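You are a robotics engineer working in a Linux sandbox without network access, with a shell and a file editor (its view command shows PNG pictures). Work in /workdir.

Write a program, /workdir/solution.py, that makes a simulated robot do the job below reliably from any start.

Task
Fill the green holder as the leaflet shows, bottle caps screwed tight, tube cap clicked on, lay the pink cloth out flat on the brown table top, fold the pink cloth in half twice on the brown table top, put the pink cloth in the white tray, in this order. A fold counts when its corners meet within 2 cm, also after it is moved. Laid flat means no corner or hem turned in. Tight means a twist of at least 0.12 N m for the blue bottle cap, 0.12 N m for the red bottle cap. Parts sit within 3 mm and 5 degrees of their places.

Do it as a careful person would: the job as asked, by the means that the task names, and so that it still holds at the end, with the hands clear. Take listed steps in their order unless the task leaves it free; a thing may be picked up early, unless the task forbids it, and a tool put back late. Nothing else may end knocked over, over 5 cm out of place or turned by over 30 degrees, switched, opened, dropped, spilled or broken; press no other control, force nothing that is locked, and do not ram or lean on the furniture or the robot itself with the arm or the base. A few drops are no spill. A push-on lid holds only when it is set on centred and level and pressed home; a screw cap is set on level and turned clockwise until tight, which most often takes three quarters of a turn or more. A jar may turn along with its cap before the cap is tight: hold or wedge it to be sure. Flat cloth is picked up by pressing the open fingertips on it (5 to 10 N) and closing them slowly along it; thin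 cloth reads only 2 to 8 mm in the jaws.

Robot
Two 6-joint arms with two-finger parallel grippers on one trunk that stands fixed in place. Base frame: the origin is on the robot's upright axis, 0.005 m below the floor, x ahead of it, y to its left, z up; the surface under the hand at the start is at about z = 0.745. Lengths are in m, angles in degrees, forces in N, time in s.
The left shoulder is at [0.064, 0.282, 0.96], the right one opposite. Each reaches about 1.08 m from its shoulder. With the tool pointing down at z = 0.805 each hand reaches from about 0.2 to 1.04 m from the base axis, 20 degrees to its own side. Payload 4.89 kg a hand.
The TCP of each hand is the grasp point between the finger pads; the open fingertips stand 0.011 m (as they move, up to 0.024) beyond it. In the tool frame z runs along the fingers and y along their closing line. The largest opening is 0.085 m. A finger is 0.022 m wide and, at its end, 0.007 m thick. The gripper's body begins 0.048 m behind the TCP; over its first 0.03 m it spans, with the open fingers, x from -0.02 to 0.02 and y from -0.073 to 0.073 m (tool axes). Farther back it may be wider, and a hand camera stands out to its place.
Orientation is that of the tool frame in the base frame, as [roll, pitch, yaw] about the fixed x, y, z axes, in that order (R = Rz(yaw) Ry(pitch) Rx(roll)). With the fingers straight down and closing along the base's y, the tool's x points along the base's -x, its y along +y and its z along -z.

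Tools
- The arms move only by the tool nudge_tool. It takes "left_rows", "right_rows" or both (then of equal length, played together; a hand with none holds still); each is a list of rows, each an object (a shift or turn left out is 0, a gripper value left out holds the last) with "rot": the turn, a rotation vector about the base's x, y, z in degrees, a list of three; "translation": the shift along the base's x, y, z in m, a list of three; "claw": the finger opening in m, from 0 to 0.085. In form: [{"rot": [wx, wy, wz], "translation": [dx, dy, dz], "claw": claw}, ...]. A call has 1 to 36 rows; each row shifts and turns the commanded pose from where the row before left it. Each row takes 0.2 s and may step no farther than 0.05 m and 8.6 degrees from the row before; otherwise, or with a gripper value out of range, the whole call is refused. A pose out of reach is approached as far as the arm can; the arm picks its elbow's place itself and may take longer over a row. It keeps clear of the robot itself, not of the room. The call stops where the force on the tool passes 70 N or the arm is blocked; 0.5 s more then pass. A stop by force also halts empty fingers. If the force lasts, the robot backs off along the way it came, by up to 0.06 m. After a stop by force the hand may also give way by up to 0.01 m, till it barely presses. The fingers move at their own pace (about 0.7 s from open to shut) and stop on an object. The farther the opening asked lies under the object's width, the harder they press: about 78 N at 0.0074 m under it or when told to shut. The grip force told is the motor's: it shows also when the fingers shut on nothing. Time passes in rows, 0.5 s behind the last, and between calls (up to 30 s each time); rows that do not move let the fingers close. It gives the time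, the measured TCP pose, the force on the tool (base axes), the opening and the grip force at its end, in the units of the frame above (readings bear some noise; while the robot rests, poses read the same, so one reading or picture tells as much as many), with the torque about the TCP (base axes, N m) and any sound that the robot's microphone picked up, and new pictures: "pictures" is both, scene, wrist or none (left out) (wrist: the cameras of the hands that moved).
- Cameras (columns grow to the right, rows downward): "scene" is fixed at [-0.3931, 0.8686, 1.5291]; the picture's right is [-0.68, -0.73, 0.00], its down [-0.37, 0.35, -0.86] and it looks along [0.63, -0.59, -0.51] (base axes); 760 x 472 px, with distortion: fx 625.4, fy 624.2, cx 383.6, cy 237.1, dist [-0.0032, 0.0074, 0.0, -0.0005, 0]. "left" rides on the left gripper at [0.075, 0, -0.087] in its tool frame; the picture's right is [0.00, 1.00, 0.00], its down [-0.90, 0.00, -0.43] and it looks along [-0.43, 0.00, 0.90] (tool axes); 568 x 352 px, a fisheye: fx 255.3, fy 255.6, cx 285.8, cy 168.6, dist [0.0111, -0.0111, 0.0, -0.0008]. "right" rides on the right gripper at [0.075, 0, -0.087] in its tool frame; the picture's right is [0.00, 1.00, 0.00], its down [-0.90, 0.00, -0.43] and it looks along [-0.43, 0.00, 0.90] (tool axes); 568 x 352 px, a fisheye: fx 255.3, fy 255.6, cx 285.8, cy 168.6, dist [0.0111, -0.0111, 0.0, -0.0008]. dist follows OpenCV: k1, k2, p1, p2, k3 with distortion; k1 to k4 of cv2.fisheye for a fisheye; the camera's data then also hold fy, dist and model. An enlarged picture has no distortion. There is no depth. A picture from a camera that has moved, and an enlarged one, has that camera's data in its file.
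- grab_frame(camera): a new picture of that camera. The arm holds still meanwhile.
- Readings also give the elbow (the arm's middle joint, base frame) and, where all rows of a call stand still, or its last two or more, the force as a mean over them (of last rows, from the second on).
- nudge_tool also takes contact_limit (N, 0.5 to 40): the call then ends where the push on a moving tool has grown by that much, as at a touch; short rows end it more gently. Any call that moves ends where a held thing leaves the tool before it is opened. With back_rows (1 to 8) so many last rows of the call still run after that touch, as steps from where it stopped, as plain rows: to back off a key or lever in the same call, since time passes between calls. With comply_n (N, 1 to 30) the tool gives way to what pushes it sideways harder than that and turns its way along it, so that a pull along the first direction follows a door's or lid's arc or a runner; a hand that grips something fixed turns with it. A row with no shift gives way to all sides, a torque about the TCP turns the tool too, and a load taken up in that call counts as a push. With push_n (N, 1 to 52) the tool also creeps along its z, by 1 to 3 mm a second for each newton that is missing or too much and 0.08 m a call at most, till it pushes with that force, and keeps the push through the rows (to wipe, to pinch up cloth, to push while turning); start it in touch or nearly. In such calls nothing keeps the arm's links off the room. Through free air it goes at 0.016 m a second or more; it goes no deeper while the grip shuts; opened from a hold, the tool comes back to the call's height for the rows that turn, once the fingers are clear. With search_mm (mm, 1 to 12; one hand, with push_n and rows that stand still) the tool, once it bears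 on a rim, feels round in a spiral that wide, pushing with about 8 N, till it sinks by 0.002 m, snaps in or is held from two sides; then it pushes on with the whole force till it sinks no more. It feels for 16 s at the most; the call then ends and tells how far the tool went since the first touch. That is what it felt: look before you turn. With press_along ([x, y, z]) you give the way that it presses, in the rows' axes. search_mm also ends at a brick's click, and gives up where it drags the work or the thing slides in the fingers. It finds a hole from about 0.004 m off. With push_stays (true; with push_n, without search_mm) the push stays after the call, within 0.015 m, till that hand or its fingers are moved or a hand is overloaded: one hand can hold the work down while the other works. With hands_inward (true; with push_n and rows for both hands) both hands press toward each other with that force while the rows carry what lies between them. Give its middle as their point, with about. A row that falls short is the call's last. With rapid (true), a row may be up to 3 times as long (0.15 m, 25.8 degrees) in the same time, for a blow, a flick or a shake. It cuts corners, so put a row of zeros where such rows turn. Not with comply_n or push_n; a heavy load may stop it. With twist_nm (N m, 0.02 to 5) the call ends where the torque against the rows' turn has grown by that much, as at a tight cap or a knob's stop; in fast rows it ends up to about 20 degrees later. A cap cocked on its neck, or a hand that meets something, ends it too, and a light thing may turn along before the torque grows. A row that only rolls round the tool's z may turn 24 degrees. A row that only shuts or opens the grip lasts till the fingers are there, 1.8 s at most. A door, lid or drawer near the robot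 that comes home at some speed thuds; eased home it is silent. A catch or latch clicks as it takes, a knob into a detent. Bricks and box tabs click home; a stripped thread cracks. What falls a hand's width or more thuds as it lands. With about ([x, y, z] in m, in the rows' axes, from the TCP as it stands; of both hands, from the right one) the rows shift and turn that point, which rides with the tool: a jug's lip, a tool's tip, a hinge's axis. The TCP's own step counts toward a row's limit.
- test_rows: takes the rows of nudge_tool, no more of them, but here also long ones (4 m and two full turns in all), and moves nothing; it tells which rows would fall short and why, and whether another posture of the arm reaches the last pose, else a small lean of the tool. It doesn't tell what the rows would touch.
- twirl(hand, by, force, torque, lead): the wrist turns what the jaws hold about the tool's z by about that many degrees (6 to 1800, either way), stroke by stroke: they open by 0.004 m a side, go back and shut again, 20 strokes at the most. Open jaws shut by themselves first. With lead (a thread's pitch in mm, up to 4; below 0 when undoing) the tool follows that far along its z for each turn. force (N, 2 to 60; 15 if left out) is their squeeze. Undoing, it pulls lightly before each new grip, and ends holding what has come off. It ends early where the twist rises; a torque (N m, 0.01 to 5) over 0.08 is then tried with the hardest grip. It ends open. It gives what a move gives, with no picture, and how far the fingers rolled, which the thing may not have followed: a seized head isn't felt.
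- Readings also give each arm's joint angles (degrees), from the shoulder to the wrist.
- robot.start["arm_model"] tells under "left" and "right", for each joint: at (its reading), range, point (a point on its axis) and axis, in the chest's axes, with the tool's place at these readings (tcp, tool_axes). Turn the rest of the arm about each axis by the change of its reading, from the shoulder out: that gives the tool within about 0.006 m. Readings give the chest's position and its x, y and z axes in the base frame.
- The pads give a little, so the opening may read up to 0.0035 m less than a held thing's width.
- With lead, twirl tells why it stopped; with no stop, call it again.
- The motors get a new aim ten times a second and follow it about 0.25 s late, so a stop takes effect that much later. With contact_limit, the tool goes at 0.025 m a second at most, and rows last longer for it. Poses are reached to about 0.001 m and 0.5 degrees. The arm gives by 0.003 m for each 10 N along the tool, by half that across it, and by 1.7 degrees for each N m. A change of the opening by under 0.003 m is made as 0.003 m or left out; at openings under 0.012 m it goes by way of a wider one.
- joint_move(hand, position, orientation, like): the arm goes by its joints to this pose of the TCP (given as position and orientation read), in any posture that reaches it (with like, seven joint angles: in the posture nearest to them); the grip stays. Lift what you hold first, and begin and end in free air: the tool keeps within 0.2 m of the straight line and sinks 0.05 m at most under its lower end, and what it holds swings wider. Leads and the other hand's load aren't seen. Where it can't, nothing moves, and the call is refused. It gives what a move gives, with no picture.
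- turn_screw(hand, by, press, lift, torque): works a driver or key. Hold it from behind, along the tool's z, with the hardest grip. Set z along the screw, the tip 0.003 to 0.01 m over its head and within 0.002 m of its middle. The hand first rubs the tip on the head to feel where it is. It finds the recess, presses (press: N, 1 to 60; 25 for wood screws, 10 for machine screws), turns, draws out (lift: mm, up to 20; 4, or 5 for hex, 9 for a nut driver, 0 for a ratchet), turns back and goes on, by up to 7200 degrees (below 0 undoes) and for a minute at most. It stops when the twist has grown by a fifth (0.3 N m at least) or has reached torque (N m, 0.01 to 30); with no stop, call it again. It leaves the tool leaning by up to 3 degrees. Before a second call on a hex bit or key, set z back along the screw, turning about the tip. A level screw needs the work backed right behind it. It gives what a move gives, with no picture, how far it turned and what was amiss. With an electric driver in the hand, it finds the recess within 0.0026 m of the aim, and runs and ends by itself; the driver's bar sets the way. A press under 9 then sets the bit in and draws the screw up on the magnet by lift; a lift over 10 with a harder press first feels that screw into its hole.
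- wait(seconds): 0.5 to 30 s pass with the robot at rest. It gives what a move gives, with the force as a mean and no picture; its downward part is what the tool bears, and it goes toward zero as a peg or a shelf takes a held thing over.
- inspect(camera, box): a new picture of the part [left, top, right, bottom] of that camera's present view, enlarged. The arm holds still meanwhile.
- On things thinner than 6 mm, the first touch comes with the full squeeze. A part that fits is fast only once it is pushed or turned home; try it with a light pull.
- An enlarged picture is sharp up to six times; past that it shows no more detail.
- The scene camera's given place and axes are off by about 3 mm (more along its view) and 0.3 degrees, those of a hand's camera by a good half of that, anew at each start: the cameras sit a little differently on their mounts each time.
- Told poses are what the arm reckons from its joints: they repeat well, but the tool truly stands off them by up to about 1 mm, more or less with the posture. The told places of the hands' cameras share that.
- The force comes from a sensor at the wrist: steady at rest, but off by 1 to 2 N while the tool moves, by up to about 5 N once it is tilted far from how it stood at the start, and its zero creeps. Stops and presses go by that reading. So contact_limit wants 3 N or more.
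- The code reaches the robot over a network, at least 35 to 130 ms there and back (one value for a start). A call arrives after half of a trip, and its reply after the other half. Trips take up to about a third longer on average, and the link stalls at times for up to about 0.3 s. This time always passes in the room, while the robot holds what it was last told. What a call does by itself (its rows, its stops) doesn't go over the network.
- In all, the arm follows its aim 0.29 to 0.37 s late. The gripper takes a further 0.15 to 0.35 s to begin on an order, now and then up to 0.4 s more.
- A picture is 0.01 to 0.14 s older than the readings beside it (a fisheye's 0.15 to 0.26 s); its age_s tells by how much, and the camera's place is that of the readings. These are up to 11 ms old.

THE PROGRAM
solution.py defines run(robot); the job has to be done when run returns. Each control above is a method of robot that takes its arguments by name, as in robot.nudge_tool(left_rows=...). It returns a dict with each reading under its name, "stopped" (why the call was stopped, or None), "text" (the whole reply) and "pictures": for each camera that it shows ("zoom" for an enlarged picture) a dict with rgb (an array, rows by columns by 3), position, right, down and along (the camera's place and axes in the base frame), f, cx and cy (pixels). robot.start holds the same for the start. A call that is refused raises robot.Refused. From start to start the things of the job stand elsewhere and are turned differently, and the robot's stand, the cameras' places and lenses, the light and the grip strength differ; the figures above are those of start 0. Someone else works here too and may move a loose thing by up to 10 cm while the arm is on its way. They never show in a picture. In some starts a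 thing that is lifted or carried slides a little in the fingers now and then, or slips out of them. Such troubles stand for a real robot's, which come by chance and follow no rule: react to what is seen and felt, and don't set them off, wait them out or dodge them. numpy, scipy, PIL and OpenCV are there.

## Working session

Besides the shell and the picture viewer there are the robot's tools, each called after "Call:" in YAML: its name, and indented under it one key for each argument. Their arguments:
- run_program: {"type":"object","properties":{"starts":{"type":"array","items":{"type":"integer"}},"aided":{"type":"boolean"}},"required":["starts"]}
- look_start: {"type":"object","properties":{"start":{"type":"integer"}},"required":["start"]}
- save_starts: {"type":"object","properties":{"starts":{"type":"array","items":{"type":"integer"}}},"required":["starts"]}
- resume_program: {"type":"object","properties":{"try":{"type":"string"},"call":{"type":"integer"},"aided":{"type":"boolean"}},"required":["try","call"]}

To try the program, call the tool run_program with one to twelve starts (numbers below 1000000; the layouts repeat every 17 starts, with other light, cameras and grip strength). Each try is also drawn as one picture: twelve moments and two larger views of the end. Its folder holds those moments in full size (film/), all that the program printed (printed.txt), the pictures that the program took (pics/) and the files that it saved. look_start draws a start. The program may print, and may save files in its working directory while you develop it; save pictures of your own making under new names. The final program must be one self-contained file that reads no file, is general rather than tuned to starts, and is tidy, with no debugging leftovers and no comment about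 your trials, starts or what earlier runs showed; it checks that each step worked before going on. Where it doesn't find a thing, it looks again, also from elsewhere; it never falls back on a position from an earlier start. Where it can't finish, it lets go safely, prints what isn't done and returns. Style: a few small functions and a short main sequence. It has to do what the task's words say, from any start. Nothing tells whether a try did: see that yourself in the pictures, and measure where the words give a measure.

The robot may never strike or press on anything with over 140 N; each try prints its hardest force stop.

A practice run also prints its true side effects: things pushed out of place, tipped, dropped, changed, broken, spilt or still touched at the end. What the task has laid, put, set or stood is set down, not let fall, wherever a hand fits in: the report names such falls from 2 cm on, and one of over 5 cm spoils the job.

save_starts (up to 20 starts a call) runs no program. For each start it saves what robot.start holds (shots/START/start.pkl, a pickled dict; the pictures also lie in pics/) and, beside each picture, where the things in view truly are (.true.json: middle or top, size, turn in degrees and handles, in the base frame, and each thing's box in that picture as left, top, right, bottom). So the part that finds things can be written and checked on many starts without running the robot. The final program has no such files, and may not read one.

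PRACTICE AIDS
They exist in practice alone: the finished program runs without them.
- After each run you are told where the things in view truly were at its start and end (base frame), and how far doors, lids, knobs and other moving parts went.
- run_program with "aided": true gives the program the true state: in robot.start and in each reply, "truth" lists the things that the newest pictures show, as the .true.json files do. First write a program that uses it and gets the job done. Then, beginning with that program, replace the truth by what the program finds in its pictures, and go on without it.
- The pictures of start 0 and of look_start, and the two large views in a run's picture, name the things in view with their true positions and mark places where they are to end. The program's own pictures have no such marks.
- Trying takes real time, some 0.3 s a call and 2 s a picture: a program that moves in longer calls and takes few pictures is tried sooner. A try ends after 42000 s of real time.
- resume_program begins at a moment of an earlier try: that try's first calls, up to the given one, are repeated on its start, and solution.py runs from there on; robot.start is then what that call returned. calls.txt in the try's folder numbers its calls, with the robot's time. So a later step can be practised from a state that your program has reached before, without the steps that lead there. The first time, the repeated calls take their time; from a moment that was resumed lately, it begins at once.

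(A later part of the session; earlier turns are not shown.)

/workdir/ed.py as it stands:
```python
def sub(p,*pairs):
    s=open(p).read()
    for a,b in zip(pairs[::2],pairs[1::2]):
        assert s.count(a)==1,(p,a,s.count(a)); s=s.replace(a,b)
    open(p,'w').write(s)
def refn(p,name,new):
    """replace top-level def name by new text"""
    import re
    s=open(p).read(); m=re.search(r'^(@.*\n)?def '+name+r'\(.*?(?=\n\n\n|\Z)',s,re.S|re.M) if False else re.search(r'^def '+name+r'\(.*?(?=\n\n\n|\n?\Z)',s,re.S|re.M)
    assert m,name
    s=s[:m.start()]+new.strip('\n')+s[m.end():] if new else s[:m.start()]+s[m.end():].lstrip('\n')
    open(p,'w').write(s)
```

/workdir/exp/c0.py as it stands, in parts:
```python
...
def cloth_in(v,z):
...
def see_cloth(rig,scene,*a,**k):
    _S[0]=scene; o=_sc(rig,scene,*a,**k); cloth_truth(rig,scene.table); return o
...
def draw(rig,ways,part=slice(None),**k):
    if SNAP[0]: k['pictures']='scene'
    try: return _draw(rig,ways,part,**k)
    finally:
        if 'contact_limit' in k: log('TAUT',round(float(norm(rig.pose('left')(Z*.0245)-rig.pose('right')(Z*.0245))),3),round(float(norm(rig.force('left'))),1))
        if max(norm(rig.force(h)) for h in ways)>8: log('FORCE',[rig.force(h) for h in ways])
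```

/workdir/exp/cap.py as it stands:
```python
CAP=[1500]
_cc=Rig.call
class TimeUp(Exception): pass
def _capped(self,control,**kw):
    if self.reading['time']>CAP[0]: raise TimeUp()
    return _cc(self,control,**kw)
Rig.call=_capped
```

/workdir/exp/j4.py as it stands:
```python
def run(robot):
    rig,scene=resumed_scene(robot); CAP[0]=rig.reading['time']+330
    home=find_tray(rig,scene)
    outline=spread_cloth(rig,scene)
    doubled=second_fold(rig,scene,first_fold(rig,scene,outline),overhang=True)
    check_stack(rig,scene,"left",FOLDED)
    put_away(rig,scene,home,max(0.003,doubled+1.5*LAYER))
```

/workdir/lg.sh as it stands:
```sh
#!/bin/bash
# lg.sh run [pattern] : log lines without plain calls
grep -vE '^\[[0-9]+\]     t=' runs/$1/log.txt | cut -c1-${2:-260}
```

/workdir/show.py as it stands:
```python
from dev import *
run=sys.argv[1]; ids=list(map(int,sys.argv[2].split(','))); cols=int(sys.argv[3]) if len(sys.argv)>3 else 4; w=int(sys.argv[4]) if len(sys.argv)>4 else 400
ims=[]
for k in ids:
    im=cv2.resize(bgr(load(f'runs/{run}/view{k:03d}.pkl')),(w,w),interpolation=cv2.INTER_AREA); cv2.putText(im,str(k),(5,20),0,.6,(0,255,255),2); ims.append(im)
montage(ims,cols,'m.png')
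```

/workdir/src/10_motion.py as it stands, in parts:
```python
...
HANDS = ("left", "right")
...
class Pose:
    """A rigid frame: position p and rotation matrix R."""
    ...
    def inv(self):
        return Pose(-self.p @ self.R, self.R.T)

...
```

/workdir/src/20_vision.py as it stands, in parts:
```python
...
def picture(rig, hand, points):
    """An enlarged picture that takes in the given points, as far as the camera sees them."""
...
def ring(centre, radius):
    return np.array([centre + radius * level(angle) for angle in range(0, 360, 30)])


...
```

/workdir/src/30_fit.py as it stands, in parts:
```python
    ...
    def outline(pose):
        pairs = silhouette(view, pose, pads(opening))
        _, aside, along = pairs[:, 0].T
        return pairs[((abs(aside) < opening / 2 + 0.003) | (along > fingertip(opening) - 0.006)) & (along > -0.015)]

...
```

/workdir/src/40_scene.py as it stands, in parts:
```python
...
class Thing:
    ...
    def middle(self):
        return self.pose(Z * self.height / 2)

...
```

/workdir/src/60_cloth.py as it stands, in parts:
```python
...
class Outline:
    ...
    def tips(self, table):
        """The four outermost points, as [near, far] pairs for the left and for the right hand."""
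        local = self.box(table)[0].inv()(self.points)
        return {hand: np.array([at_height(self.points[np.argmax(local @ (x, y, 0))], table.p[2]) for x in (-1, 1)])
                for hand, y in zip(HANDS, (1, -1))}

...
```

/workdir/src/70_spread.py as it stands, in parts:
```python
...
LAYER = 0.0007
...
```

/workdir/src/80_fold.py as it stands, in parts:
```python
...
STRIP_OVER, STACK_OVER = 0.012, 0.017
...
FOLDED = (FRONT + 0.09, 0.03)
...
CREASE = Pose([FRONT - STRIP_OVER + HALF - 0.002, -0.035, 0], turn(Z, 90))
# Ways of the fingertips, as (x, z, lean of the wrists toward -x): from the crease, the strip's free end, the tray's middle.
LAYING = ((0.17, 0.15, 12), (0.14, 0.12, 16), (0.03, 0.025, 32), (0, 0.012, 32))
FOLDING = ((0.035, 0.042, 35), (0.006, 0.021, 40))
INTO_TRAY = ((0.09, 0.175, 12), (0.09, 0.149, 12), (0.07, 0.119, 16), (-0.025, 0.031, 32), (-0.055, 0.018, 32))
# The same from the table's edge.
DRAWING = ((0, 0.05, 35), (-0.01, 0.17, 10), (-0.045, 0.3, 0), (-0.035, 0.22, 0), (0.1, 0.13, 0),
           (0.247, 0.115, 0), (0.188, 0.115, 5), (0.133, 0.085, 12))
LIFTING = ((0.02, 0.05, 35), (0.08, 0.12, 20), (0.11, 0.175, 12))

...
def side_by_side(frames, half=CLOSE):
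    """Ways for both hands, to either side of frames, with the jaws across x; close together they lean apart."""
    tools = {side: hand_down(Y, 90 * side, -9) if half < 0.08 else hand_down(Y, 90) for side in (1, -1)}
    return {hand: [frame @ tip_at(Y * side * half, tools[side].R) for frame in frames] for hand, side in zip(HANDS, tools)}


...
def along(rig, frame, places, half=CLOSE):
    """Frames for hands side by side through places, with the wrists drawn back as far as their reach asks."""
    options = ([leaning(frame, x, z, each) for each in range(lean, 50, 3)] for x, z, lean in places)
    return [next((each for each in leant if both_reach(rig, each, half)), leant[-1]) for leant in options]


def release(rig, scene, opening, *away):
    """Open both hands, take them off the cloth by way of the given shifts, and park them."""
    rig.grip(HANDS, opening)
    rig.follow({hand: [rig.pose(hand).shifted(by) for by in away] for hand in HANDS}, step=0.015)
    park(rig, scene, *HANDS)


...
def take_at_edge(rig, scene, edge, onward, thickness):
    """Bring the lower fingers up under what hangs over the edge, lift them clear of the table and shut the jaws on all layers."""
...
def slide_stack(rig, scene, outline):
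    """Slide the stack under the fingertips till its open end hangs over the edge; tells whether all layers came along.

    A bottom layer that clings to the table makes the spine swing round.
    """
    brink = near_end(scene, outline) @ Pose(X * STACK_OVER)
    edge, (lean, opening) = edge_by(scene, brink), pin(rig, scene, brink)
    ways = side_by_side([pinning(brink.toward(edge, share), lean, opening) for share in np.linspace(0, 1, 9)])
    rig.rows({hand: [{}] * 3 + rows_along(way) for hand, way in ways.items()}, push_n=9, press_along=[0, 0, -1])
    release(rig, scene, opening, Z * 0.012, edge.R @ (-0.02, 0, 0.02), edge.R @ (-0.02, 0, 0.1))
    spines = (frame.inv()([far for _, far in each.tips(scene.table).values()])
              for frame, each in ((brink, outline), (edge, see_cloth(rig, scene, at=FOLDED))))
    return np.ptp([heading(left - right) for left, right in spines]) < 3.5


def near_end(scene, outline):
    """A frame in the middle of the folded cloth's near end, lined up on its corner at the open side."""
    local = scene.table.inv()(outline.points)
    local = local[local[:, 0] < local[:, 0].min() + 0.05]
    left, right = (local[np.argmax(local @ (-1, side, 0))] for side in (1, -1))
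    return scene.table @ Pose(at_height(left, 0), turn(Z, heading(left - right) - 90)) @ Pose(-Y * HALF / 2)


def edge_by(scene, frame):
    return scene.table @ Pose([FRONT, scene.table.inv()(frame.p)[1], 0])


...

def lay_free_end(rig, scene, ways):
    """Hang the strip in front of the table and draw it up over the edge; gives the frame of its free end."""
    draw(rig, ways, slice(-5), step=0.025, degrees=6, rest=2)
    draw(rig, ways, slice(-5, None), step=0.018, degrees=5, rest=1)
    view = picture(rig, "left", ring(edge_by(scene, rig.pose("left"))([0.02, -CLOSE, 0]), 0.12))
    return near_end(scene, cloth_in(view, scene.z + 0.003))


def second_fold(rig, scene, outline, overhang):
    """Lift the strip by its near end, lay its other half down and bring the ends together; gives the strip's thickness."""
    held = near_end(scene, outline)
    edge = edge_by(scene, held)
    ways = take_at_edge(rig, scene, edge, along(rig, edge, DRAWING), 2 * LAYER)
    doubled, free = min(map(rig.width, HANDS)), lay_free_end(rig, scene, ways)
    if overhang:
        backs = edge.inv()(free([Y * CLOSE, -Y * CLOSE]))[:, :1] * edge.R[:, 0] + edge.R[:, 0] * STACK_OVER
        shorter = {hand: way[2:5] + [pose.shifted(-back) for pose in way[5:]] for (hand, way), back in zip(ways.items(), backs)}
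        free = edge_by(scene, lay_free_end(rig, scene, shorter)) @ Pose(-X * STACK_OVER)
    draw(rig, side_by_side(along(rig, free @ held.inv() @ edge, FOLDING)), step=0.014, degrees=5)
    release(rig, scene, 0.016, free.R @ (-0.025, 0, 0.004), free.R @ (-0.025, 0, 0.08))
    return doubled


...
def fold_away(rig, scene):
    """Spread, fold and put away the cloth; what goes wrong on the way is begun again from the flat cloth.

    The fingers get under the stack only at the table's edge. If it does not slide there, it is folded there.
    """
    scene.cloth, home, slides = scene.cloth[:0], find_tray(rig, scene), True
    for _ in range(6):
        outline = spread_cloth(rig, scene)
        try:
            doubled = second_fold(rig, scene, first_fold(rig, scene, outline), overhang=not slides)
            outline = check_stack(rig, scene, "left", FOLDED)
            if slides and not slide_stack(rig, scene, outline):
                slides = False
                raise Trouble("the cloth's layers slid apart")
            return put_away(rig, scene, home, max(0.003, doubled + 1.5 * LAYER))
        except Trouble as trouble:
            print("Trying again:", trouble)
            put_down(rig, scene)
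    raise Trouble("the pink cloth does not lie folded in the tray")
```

View /workdir/m.png

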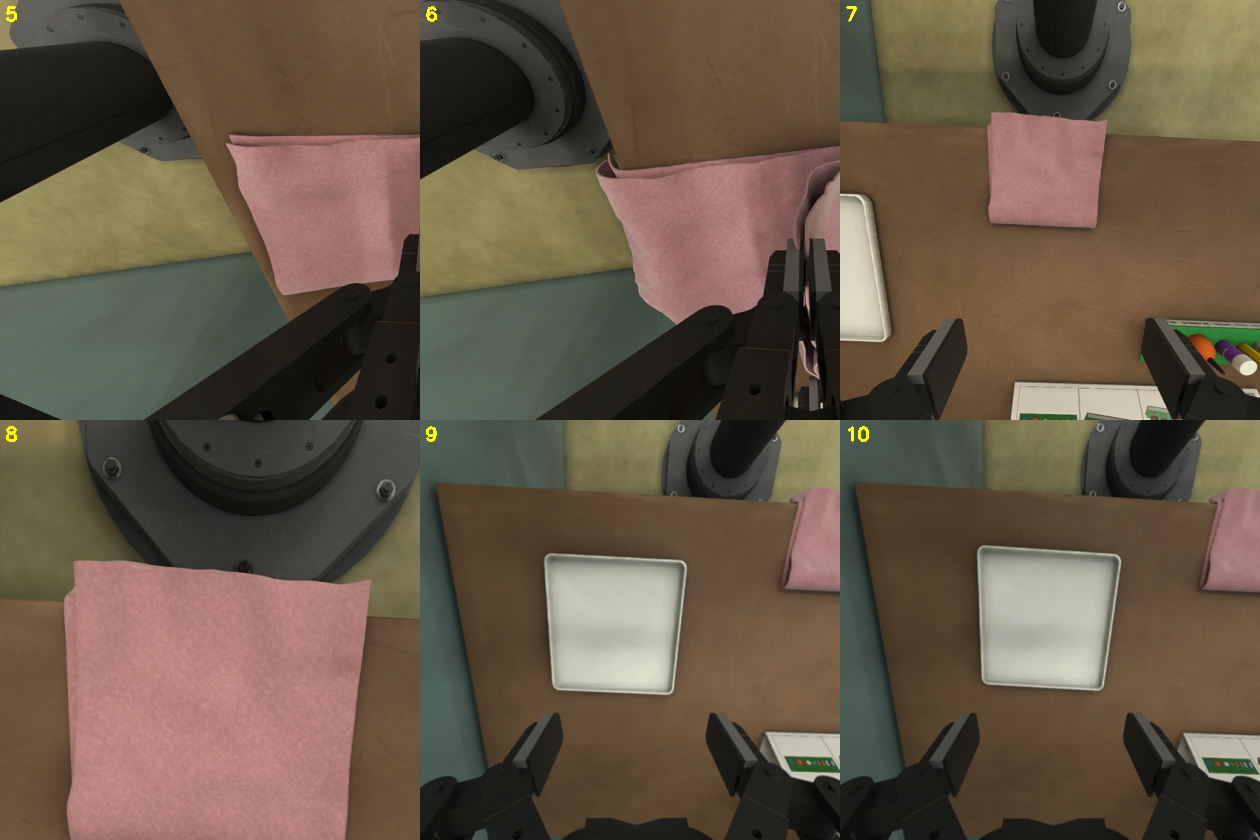

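```bash
cd /workdir
python3 - <<'E'
from ed import *
P='src/80_fold.py'
refn(P,'lay_free_end','')
refn(P,'second_fold','''def second_fold(rig, scene, outline, over):
    """Lift the strip by its near end and draw it up over the table's edge till so much hangs over; then bring its ends together.

    Gives the strip's thickness.
    """
    held = near_end(scene, outline)
    edge = edge_by(scene, held)
    drawn = edge @ Pose(X * (far_tips(scene, outline, edge)[:, 0].mean() - over - 0.002))
    ways = take_at_edge(rig, scene, edge, along(rig, edge, HANGING) + along(rig, drawn, DRAWING), 2 * LAYER)
    doubled = min(map(rig.width, HANDS))
    draw(rig, ways, slice(3), step=0.025, degrees=6, rest=2)
    draw(rig, ways, slice(3, -2), step=0.018, degrees=5)
    draw(rig, ways, slice(-2, None), step=0.018, degrees=5, rest=1)
    free = near_end(scene, cloth_in(picture(rig, "left", ring(edge(X * 0.02), 0.12)), scene.z + 0.003))
    draw(rig, side_by_side(along(rig, free @ held.inv() @ edge, FOLDING)), step=0.014, degrees=5)
    release(rig, scene, 0.016, free.R @ (-0.025, 0, 0.004), free.R @ (-0.025, 0, 0.08))
    return doubled
''')
sub(P,'''DRAWING = ((0, 0.05, 35), (-0.01, 0.17, 10), (-0.045, 0.3, 0), (-0.035, 0.22, 0), (0.1, 0.13, 0),
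           (0.247, 0.115, 0), (0.188, 0.115, 5), (0.133, 0.085, 12))
''','''HANGING = ((0, 0.05, 35), (-0.01, 0.17, 10), (-0.045, 0.3, 0), (-0.035, 0.22, 0), (0.08, 0.11, 0))
''','''FOLDING = (''','''DRAWING = ((-0.06, 0.03, 0), (0, 0.012, 0), (-0.1, 0.085, 5), (-0.16, 0.085, 12))
FOLDING = (''',"from the crease, the strip's free end, the tray's middle.","from the crease, the strip's two ends, the tray's middle.",
'''def edge_by(''','''def far_tips(scene, outline, frame):
    return frame.inv()([far for _, far in outline.tips(scene.table).values()])


def edge_by(''','''    spines = (frame.inv()([far for _, far in each.tips(scene.table).values()])
              for frame, each in ((brink, outline), (edge, see_cloth(rig, scene, at=FOLDED))))
''','''    spines = far_tips(scene, outline, brink), far_tips(scene, see_cloth(rig, scene, at=FOLDED), edge)
''','overhang=not slides','-0.02 if slides else STRIP_OVER + 0.002')
import re
s=open(P).read(); open(P,'w').write(s[:2]+re.sub(r'\n{4,}','\n\n\n',s[2:]))
sub('exp/j4.py','overhang=True','0.014')
E
./b.sh exp/k0.py exp/c0.py exp/h1.py exp/rel.py exp/cap.py exp/res.py exp/known.py exp/j4.py
```

```text
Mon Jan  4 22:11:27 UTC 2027
```

Call:
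resume_program:
  try: "runs/047_start10"
  call: 224
  aided: true

```text
start 10: the program ran to its end; ended at 800 s after 97 calls; force stops 0; side effects: none; picture: runs/095_start10/film.png
truly, at the start (base frame, m): cleaner dropper bottle middle [0.646, 0.278, 0.777], turned -122.0 degrees; anti-static dropper bottle middle [0.571, 0.332, 0.777], turned -171.0 degrees; yellow dusting brush middle [0.522, 0.293, 0.744], turned 90.0 degrees; purple swab tube middle [0.527, 0.206, 0.773], turned 81.0 degrees; orange dust blower middle [0.648, -0.017, 0.783], turned -34.0 degrees; teal polishing block middle [0.588, 0.444, 0.763], turned 143.0 degrees; blue bottle cap middle [0.576, 0.174, 0.748], turned -175.0 degrees; red bottle cap middle [0.555, 0.037, 0.748], turned -148.0 degrees; white tube cap middle [0.656, 0.124, 0.745], turned 1.0 degrees; pink cloth middle [0.658, -0.137, 0.753], its own corners [[0.667, -0.08, 0.738], [0.727, -0.158, 0.738], [0.715, -0.253, 0.738], [0.602, -0.123, 0.742]], 29% lying open; brown table top top [0.774, -0.081, 0.737], turned -93.0 degrees; tray top [0.607, -0.403, 0.741], turned -93.0 degrees; white tray middle [0.607, -0.403, 0.747], turned -93.0 degrees; wiping kit leaflet middle [0.914, 0.103, 0.869], turned -92.0 degrees
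truly, at the end (base frame, m): cleaner dropper bottle middle [0.734, 0.335, 0.781], turned -91.0 degrees; anti-static dropper bottle middle [0.732, 0.289, 0.781], turned -92.0 degrees; yellow dusting brush middle [0.73, 0.255, 0.798], turned 103.0 degrees; purple swab tube middle [0.729, 0.225, 0.777], turned 21.0 degrees; orange dust blower middle [0.727, 0.183, 0.787], turned -68.0 degrees; teal polishing block middle [0.724, 0.136, 0.767], turned 87.0 degrees; blue bottle cap middle [0.734, 0.335, 0.815], turned -70.0 degrees; red bottle cap middle [0.732, 0.289, 0.815], turned -32.0 degrees; white tube cap middle [0.729, 0.225, 0.811], turned -61.0 degrees; pink cloth middle [0.613, -0.388, 0.745], its own corners [[0.543, -0.319, 0.746], [0.548, -0.316, 0.749], [0.539, -0.319, 0.742], [0.538, -0.32, 0.743]], 27% lying open; brown table top top [0.774, -0.081, 0.737], turned -93.0 degrees; tray top [0.61, -0.402, 0.741], turned -93.0 degrees; white tray middle [0.61, -0.402, 0.747], turned -93.0 degrees
```

```bash
cd /workdir; ./lg.sh 095_start10 160 | grep -vE "NOGO|OUTLINE" | awk '!s[$0]++' | sed -n '/REL fold1/,$p' | head -30; python3 show.py 095_start10 5,6,7 3 420
```

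```text
[40] REL fold1 [[5, 4, 6], [-1, 2, 1]] near [-0.3599  0.095 ]
[40] STEP first_fold 0 [0.302  0.1518] 0.49
[40] NEAREND [[-359.0, 96.0], [-360.0, -54.0]]
[47] SCOOPW 0.0023,0.0023
[51] NEAREND [[-357.0, 87.0], [-354.0, -63.0]]
[51] CLOTH  [[-0.242, 0.092, 0.098], [-0.24, 0.096, 0.098], [-0.361, 0.086, -0.001], [-0.359, 0.085, 0.001]] 0.31 0.834
[57] CLOTH  [[-0.357, 0.085, 0.003], [-0.353, 0.089, 0.008], [-0.361, 0.086, -0.002], [-0.36, 0.085, 0.0]] 0.26 0.751
[57] REL fold2 [[-3, 0, -4], [-2, -1, -2], [1, -1, 1], [5, 3, 6]] max 13 [-0.3578  0.0863]
[57] STEP second_fold 0 [0.1529 0.1543] 0.252
[57] NEAREND [[-355.0, 86.0], [-354.0, -64.0]]
[58] SETBACK 0.0
[58] SETBACK 3.5
[60] >> slide_tray
[67] TRAY [-0.1577 -0.3061  0.    ] [-0.1607 -0.305   0.    ] [-0.1602 -0.3066  0.0111]
[69] CLOTH  [[-0.357, 0.085, 0.003], [-0.353, 0.089, 0.008], [-0.361, 0.086, -0.002], [-0.36, 0.085, 0.0]] 0.26 0.751
[69] NEAREND [[-355.0, 89.0], [-355.0, -61.0]]
[77] SCOOPW 0.0035,0.0035
[86] >> slide_tray
[93] TRAY [-0.1444 -0.3276  0.    ] [-0.1472 -0.3287  0.    ] [-0.146  -0.3289  0.0111]
[95] CLOTH  [[-0.217, -0.249, 0.01], [-0.212, -0.246, 0.013], [-0.221, -0.25, 0.006], [-0.222, -0.251, 0.007]] 0.27 0.757
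[95] REL tray [[-3, -1, -3], [-4, -2, -2], [1, 0, 1], [6, 3, 4]] max 12 [-0.2181 -0.2489]
[95] STEP tray 0 [0.1535 0.1533] 0.251
[95] NEAREND [[-220.0, -249.0], [-209.0, -399.0]]
[96] SETBACK 10.5
[96] SETBACK 5.0
```

View /workdir/m.png

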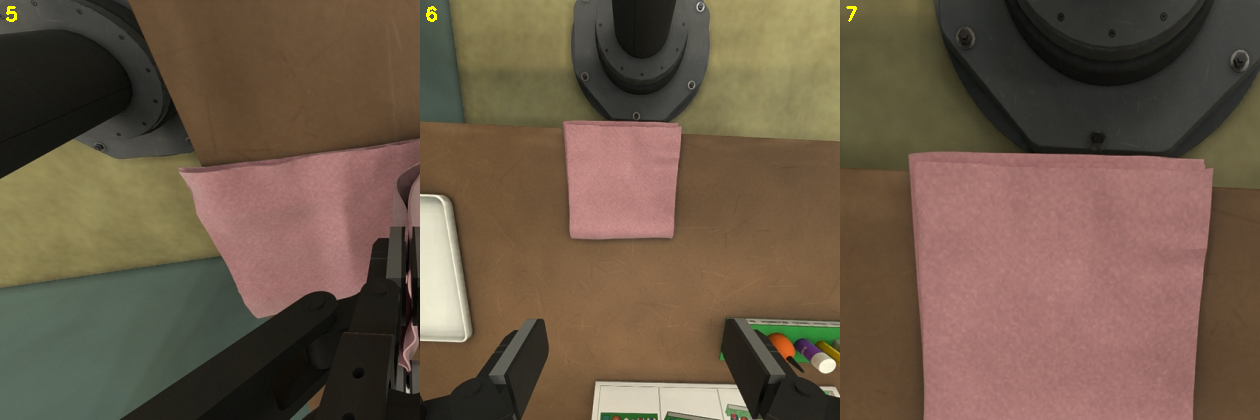

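```bash
cd /workdir
python3 - <<'E'
from ed import *
sub('src/80_fold.py','ring(edge(X * 0.02), 0.12)), scene.z + 0.003))','ring(edge(X * 0.02), 0.12)), scene.z + 0.001))','STRIP_OVER + 0.002)','STACK_OVER - 0.002)')
E
python3 cs.py '090*' | cut -c1-900; grep -E "OUTLINE|>>|Trying" runs/090_start150/log.txt | sed -n '/OUTLINE/,$p' | cut -c1-60 | tr '\n' ';' | cut -c1-4000
```

```text
090_start136 [0.7623 KIT@167 0.31e0 SHAKE 0.37e0 0.48e2 0.68e1 EDGE 0.93e2 EDGE 0.92e4 STR 0.98e4 STR 0.97e4 STR 0.99e4 FLAT@265(skew 0) 0.50e2 
     @278 fold1 [[1,1,1],[-3,2,9]] near [-0.3489  0.0969] box[0.307 0.1543] 0.499 0.50e2 L42 w0.0022,0.0022 0.20e0 0.26e0 
     @298 fold2 [[-4,-1,-3],[-1,4,-1],[3,-3,0],[2,0,4]] max 9 [-0.342   0.0888] box[0.1541 0.157 ] 0.258 sb1.0 sb1.0 0.26e0 L42 slid21 w0.0032,0.0036 0.25e0 
     @339 tray [[-16,20,-1],[46,-62,-1],[-16,19,1],[-14,23,2]] max 104 [-0.2085 -0.2755] box[0.1524 0.1546] 0.249 sb0.5 sb2.0
090_start137 [0.9113 KIT@214 0.24e0 SHAKE 0.16e0 0.24e0 0.32e0 0.43e0 0.44e1 EDGE 0.89e4 STR 0.94e4 STR 0.95e4 FLAT@305(skew 2) 0.48e2 
     @318 fold1 [[-4,-6,2],[-1,3,5]] near [-0.3491  0.0927] box[0.2988 0.1522] 0.483 0.48e2 L47 w0.002,0.002 0.17e0 0.25e0 
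     @337 fold2 [[-1,2,-4],[-1,-2,0],[4,3,1],[-2,-4,2]] max 9 [-0.3385  0.0821] box[0.1535 0.1564] 0.253 sb2.0 sb5.5 0.25e0 L47 slid10 w0.0036,0.0032 0.25e0 
     @376 tray [[3,4,-5],[-2,-3,0],[2,3,1],[-3,-5,4]] max 14 [-0.2313 -0.2482] box[0.1541 0.1565] 0.253 sb0.0 sb4.5
090_start139 [0.7804 KIT@178 0.26e0 SHAKE 0.36e0 0.35e1 0.81e2 EDGE 0.91e4 EDGE 0.91e4 STR 0.95e4 STR 0.97e4 STR 0.99e4 FLAT@277(skew 1) 0.49e2 
     @290 fold1 [[-1,-2,6],[1,3,6]] near [-0.3495  0.097 ] box[0.3002 0.1525] 0.489 0.49e2 L41 w0.0024,0.0024 0.18e0 0.26e0 
     @309 fold2 [[-4,3,-4],[-5,-7,-1],[6,2,1],[2,2,5]] max 14 [-0.3224  0.1042] box[0.1552 0.155 ] 0.256 sb6.0 sb2.5 0.26e0 L37 slid15 w0.0048,0.0041 0.25e0 
     @350 tray [[2,4,-10],[-6,-8,-2],[3,2,4],[0,2,8]] max 18 [-0.2167 -0.2545] box[0.152 0.1547] 0.248 sb1.0 sb1.0
090_start140 [0.8559 KIT@167 0.33e0 SHAKE 0.38e0 0.57e2 0.85e3 EDGE 0.90e4 STR 0.95e4 STR 0.96e4 FLAT@242(skew 1) 0.49e2 
     @255 fold1 [[1,2,9],[-5,3,6]] near [-0.3496  0.0961] box[0.3018 0.151 ] 0.486 0.48e2 L47 w0.0023,0.0023 0.19e0 0.25e0 
     @274 fold2 [[-1,3,-7],[-2,1,-1],[1,-2,1],[1,-1,6]] max 14 [-0.3374  0.0955] box[0.1524 0.1559] 0.251 sb3.5 sb1.5 0.25e0 L47 slid11 w0.0039,0.0039 0.24e0 
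     @313 tray [[0,4,-7],[-1,0,0],[0,-3,1],[1,-1,5]] max 13 [-0.2172 -0.247 ] box[0.1502 0.1538] 0.244 sb0.5 sb1.5
090_start142 [0.8026 KIT@200 0.29e0 SHAKE 0.26e0 0.40e0 0.28e0 0.36e1 0.42e1 EDGE 0.55e2 EDGE 0.86e4 EDGE 0.89e4 STR 0.93e4 STR 0.96e4 FLAT@332(skew -2) 0.48e2 
     @345 fold1 [[-6,3,8],[-3,5,3]] near [-0.3469  0.0963] box[0.3024 0.1511] 0.483 0.48e2 L47 w0.0019,0.0025 0.19e0 0.25e0 
     @364 fold2 [[-5,2,-6],[8,0,-1],[-3,-5,3],[0,3,4]] max 14 [-0.3406  0.0829] box[0.1512 0.1583] 0.248 sb2.0 sb2.5 0.25e0 L42 slid13 w0.004,0.004 0.25e0 
     @405 tray [[-4,3,-4],[8,-1,-1],[-4,-6,2],[0,4,2]] max 13 [-0.2189 -0.2508] box[0.1507 0.1598] 0.248 sb3.5 sb5.5
090_start144 [0.9521 KIT@174 0.32e0 SHAKE 0.40e0 0.48e1 0.91e4 STR 0.98e4 FLAT@236(skew -3) 0.49e2 
     @249 fold1 [[1,-1,3],[-3,2,5]] near [-0.346   0.0952] box[0.3067 0.1512] 0.492 0.49e2 L47 w0.0021,0.0021 0.18e0 0.25e0 
     @268 fold2 [[-3,0,-5],[-3,1,0],[3,1,1],[4,-1,5]] max 12 [-0.34    0.0816] box[0.1539 0.1552] 0.254 sb7.0 sb6.0 0.26e0 L46 slid9 w0.0036,0.0036 0.26e0 
     @307 tray [[-2,0,-6],[-3,1,1],[2,0,2],[3,-1,4]] max 10 [-0.2161 -0.248 ] box[0.1546 0.1562] 0.255 sb3.0 sb4.0
090_start145 [0.8047 KIT@167 0.31e0 SHAKE 0.43e0 0.52e2 0.80e2 EDGE 0.92e4 STR 0.95e4 STR 0.98e4 STR 0.98e4 FLAT@257(skew -1) 0.50e2 
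     @270 fold1 [[-1,-1,2],[3,-2,0]] near [-0.3502  0.0961] box[0.3033 0.154 ] 0.499 0.50e2 L42 w0.0016,0.0021 0.50e2 L46 w0.0016,0.0021 0.50e2 L46 w0.0016,0.0021 !th were caught 0.51e2 EDGE 0.91e3 EDGE 0.89e4 STR 0.96e4 STR 0.97e4 FLAT@376(skew 2) 0.50e2 
     @389 fold1 [[-4,1,1],[-2,1,1]] near [-0.3498  0.0972] box[0.3061 0.154 ] 0.504 0.50e2 L47 w0.0016,0.0016 0.50e2 L46 w0.0016,0.0016 0.50e2 L46 w0.0016,0.0021 !th were caught 0.50e1 EDGE 0.54e2 SHAKE 0.30e0 0.43e0 0.57e1 EDGE 0.90e4 STR 0.95e4 STR 0.96e4 STR 0.98e4 FLAT@534(skew -6) 0.50e2 
     @547 fold1 [[1,-1,7],[-1,2,6]] near [-0.3482  0.0963] box[0.3049 0.1536] 0.5 0.50e2 L42 w0.0016,0.0021 0.50e2 L46 w0.0016,0.0021 0.50e2 L46 w0.0016,0.0021 !th were caught 0.50e2 EDGE FLAT@596(skew 19) CRASH
090_start148 [0.8850 KIT@167 0.40e0 SHAKE 0.34e1 0.44e0 0.70e1 EDGE 0.91e4 STR 0.97e4 STR 0.94e4 STR 0.99e4 FLAT@255(skew -2) 0.49e2 
     @268 fold1 [[2,0,6],[-2,-1,2]] near [-0.3486  0.0956] box[0.3019 0.1512] 0.489 0.49e2 L46 w0.0026,0.0019 0.19e0 0.25e0 
     @287 fold2 [[0,3,-3],[-1,1,-2],[1,-1,2],[1,-2,4]] max 9 [-0.3354  0.0962] box[0.1524 0.1574] 0.254 sb0.5 sb2.5 0.25e0 L47 slid10 w0.0035,0.0035 0.25e0 
     @326 tray [[1,3,-3],[-1,0,-2],[0,-2,2],[0,-2,3]] max 8 [-0.217  -0.2478] box[0.1497 0.1592] 0.251 sb0.0 sb0.5
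090_start149 [0.8129 KIT@169 0.27e0 SHAKE 0.28e0 0.45e1 0.89e4 STR 0.97e4 STR 0.95e4 STR 0.99e4 FLAT@245(skew -5) 0.50e2 
     @258 fold1 [[1,0,11],[-1,1,3]] near [-0.3518  0.097 ] box[0.3045 0.1537] 0.501 0.50e2 L47 w0.002,0.002 0.18e0 0.26e0 
     @277 fold2 [[-2,1,-5],[-8,-5,-2],[6,3,0],[3,2,6]] max 16 [-0.3266  0.0943] box[0.1569 0.1565] 0.257 sb0.0 sb4.0 0.26e0 L42 slid31 w0.0016,0.0036 0.25e0 L46 slid37 w0.0027,0.0032 0.26e0 L47 slid34 w0.0027,0.004 !th were caught 0.25e0 0.25e0 SHAKE 0.15e0 0.27e0 0.34e0 0.39e0 0.78e0 SHAKE 0.48e0 0.50e2 0.88e4 STR 0.93e4 STR 0.95e4 STR 0.98e4 FLAT@477(skew -7) 0.49e2 
     @490 fold1 [[0,3,5],[-1,2,2]] near [-0.3513  0.0975] box[0.3018 0.1537] 0.492 0.49e2 L46 slid297 w0.002,0.002 0.18e0 0.26e0 
     @510 fold2 [[-3,2,-3],[5,0,-2],[-5,-5,0],[4,2,4]] max 12 [-0.3241  0.1039] box[0.1544 0.1564] 0.255 sb9.0 sb5.5 0.25e0 L42 slid30 w0.0016,0.0032 0.25e0 L47 slid41 w0.0027,0.0032 0.26e0 L47 slid27 w0.0036,0.0036 0.23e0 
     @579 tray [[53,-73,-2],[-17,25,6],[-8,20,-2],[-27,27,-2]] max 129 [-0.2028 -0.274 ] box[0.1579 0.1546] 0.235 sb0.0 sb0.0
090_start150 [0.8573 KIT@171 0.27e0 SHAKE 0.29e0 0.28e1 0.33e0 SHAKE 0.21e0 0.28e0 0.32e1 0.39e0 0.26e0 SHAKE 0.35e0 0.52e0 0.60e2 EDGE 0.82e1 EDGE 0.81e0 SHAKE 0.31e0 0.30e0 0.50e0 SHAKE 0.30e0 0.46e1 0.89e2 EDGE !t at the cloth 0.89e2 STR 0.94e2 EDGE 0.88e2 STR 0.93e2 EDGE 0.79e1 EDGE !t at the cloth 0.79e1 EDGE !t at the cloth 0.79e1 EDGE !t at the cloth 0.79e1 EDGE !t at the cloth 0.79e1 EDGE !t at the cloth 0.79e1 EDGE !t at the cloth 0.79e1 EDGE !t at the cloth 0.79e1 EDGE !t at the cloth 0.79e1 EDGE !t at the cloth FLAT@577(skew 28) CRASH
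090_start151 [0.8024 KIT@178 0.31e0 SHAKE 0.46e0 0.45e1 0.83e2 EDGE 0.90e4 STR 0.98e4 FLAT@249(skew -5) 0.48e2 
     @262 fold1 [[0,3,1],[0,2,2]] near [-0.3493  0.0955] box[0.2994 0.1515] 0.485 0.48e2 L46 w0.002,0.002 0.20e0 0.25e0 
     @281 fold2 [[-3,2,-4],[-5,-3,-3],[5,-1,3],[3,2,4]] max 12 [-0.3307  0.1097] box[0.1545 0.1542] 0.254 sb0.5 sb1.0 0.26e0 L42 slid11 w0.004,0.0036 0.25e0 
     @322 tray [[2,2,-4],[-5,-3,-4],[2,0,3],[2,1,4]] max 11 [-0.2268 -0.2476] box[0.1531 0.1555] 0.253 sb8.0 sb0.0
090_start152 [0.9131 KIT@167 0.29e0 SHAKE 0.35e0 0.53e1 0.71e1 EDGE 0.90e4 STR 0.94e4 STR 0.94e4 STR 0.97e4 STR 0.97e4 STR 0.98e4 FLAT@276(skew -7) 0.48e2 
     @289 fold1 [[-1,2,6],[-4,-1,2]] near [-0.3494  0.0962] box[0.3003 0.151 ] 0.484 0.48e2 L46 w0.0017,0.0017 0.49e2 L46 w0.0017,0.0017 0.49e2 L46 w0.0017,0.002 !th were caught 0.49e1 EDGE 0.50e2 SHAKE 0.37e0 0.51e1 0.88e2 EDGE 0.87e3 EDGE 0.92e4 STR 0.95e4 STR 0.97e4 STR 0.96e4 STR 0.96e4 STR 0.98e4 FLAT@482(skew -5) 0.49e2 
     @495 fold1 [[-3,-2,1],[-8,3,12]] near [-0.3504  0.0963] box[0.3008 0.1529] 0.487 0.49e2 L46 w0.0017,0.0017 0.48e2 L46 w0.0017,0.002 0.49e2 L46 w0.0017,0.002 !th were caught 0.49e2 EDGE 0.52e2 SHAKE 0.27e0 0.37e0 0.36e0 0.44e2 0.78e2 EDGE FLAT@625(skew 59) CRASH
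[174] OUTLINE v 32 area 0.274 edges [] [([-0.091, -0.123], 7;[174] >> shake_out;[185] OUTLINE v 33 area 0.294 edges [] [([-0.16, -0.326], 80;[185] >> lay_out;[197] OUTLINE v 34 area 0.28 edges [0.306] [([-0.032, 0.088];[197] >> lay_out;[211] OUTLINE v 35 area 0.328 edges [] [([-0.129, 0.03], 91,;[211] >> shake_out;[222] OUTLINE v 36 area 0.206 edges [] [([-0.262, -0.288], 9;[229] OUTLINE v 37 area 0.282 edges [] [([-0.169, -0.197], 8;[240] OUTLINE v 38 area 0.32 edges [0.302] [([-0.168, -0.323;[240] >> lay_out;[252] OUTLINE v 39 area 0.394 edges [] [([-0.044, 0.128], 44;[252] >> lay_out;[266] OUTLINE v 40 area 0.257 edges [] [([-0.165, -0.09], 12;[266] >> shake_out;[277] OUTLINE v 41 area 0.347 edges [] [([-0.153, -0.33], 89;[277] >> lay_out;[294] OUTLINE v 42 area 0.523 edges [] [([-0.256, -0.044], 7;[294] >> lay_out;[308] OUTLINE v 43 area 0.598 edges [0.295, 0.281] [([-0.052;[308] >> lay_by_edge;[308] >> lay_out;[322] OUTLINE v 44 area 0.824 edges [0.276] [([-0.308, -0.17;[322] >> lay_by_edge;[322] >> lay_out;[336] OUTLINE v 45 area 0.809 edges [] [([-0.017, 0.108], 88;[336] >> shake_out;[346] OUTLINE v 46 area 0.311 edges [] [([-0.155, -0.328], 7;[346] >> lay_out;[358] OUTLINE v 47 area 0.299 edges [] [([-0.141, 0.017], 86;[358] >> lay_out;[372] OUTLINE v 48 area 0.497 edges [] [([-0.337, -0.163], 7;[372] >> shake_out;[382] OUTLINE v 49 area 0.299 edges [] [([-0.162, -0.326], 8;[382] >> lay_out;[395] OUTLINE v 50 area 0.463 edges [0.279] [([-0.216, -0.05;[395] >> lay_out;[409] OUTLINE v 51 area 0.885 edges [0.29, 0.275] [([-0.33, ;[409] >> lay_by_edge;[409] >> lay_out;[412] PRINT Trying again: the hands cannot get at the cloth;[419] OUTLINE v 52 area 0.886 edges [0.289, 0.276] [([-0.33,;[419] >> stretch;[429] OUTLINE v 53 area 0.935 edges [0.295, 0.299] [([-0.312;[429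] >> lay_by_edge;[429] >> lay_out;[443] OUTLINE v 54 area 0.883 edges [0.292, 0.275] [([-0.332;[443] >> stretch;[453] OUTLINE v 55 area 0.934 edges [0.295, 0.301] [([-0.325;[453] >> lay_by_edge;[453] >> lay_out;[473] OUTLINE v 56 area 0.791 edges [0.261] [([-0.335, -0.16;[473] >> lay_by_edge;[473] >> lay_out;[478] PRINT Trying again: the hands cannot get at the cloth;[485] OUTLINE v 57 area 0.792 edges [0.261] [([-0.335, -0.16;[485] >> lay_by_edge;[485] >> lay_out;[490] PRINT Trying again: the hands cannot get at the cloth;[497] OUTLINE v 58 area 0.789 edges [0.261] [([-0.335, -0.16;[497] >> lay_by_edge;[497] >> lay_out;[502] PRINT Trying again: the hands cannot get at the cloth;[509] OUTLINE v 59 area 0.789 edges [0.261] [([-0.335, -0.16;[509] >> lay_by_edge;[509] >> lay_out;[514] PRINT Trying again: the hands cannot get at the cloth;[521] OUTLINE v 60 area 0.789 edges [0.261] [([-0.335, -0.16;[521] >> lay_by_edge;[521] >> lay_out;[526] PRINT Trying again: the hands cannot get at the cloth;[533] OUTLINE v 61 area 0.79 edges [0.261] [([-0.334, -0.163;[533] >> lay_by_edge;[533] >> lay_out;[538] PRINT Trying again: the hands cannot get at the cloth;[545] OUTLINE v 62 area 0.788 edges [0.261] [([-0.334, -0.16;[545] >> lay_by_edge;[545] >> lay_out;[550] PRINT Trying again: the hands cannot get at the cloth;[557] OUTLINE v 63 area 0.79 edges [0.261] [([-0.335, -0.163;[557] >> lay_by_edge;[557] >> lay_out;[562] PRINT Trying again: the hands cannot get at the cloth;[569] OUTLINE v 64 area 0.791 edges [0.262] [([-0.334, -0.16;[569] >> lay_by_edge;[569] >> lay_out;[574] PRINT Trying again: the hands cannot get at the cloth;    log('>>',name); return f(*a,**k);    log('>>',name); return f(*a,**k);
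```

```bash
cd /workdir && python3 show.py 090_start150 33,34,35,38,39,40,43,44,45,47,48,51,53,54,55,56 4 380; grep -E "NOGO" runs/090_start150/log.txt | awk -F'[][]' '$2>=409 && $2<=479' | cut -c1-200 | uniq -c | head -12
```

```text
     10 [409] NOGO hand gap
      1 [410] NOGO right hand would fall short: row 6 (row 6: the arm would meet the other arm; short by 0.104 m and 6.0 degrees; another posture of the arm reaches the last pose)
      4 [410] NOGO hand gap
      1 [411] NOGO right hand would fall short: row 6 (row 6: the arm would meet the other arm; short by 0.104 m and 11.0 degrees; another posture of the arm reaches the last pose)
     11 [411] NOGO hand gap
      1 [412] NOGO right hand would fall short: row 6 (row 6: the arm would meet the other arm; short by 0.104 m and 17.0 degrees; another posture of the arm reaches the last pose)
     12 [412] NOGO hand gap
     14 [473] NOGO hand gap
      1 [474] NOGO right hand would fall short: row 6 (row 6: the arm would meet the other arm; short by 0.089 m and 8.0 degrees; another posture of the arm reaches the last pose)
      3 [474] NOGO hand gap
      1 [475] NOGO right hand would fall short: row 6 (row 6: the arm would meet the other arm; short by 0.091 m and 19.0 degrees; another posture of the arm reaches the last pose)
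      5 [475] NOGO hand gap
```

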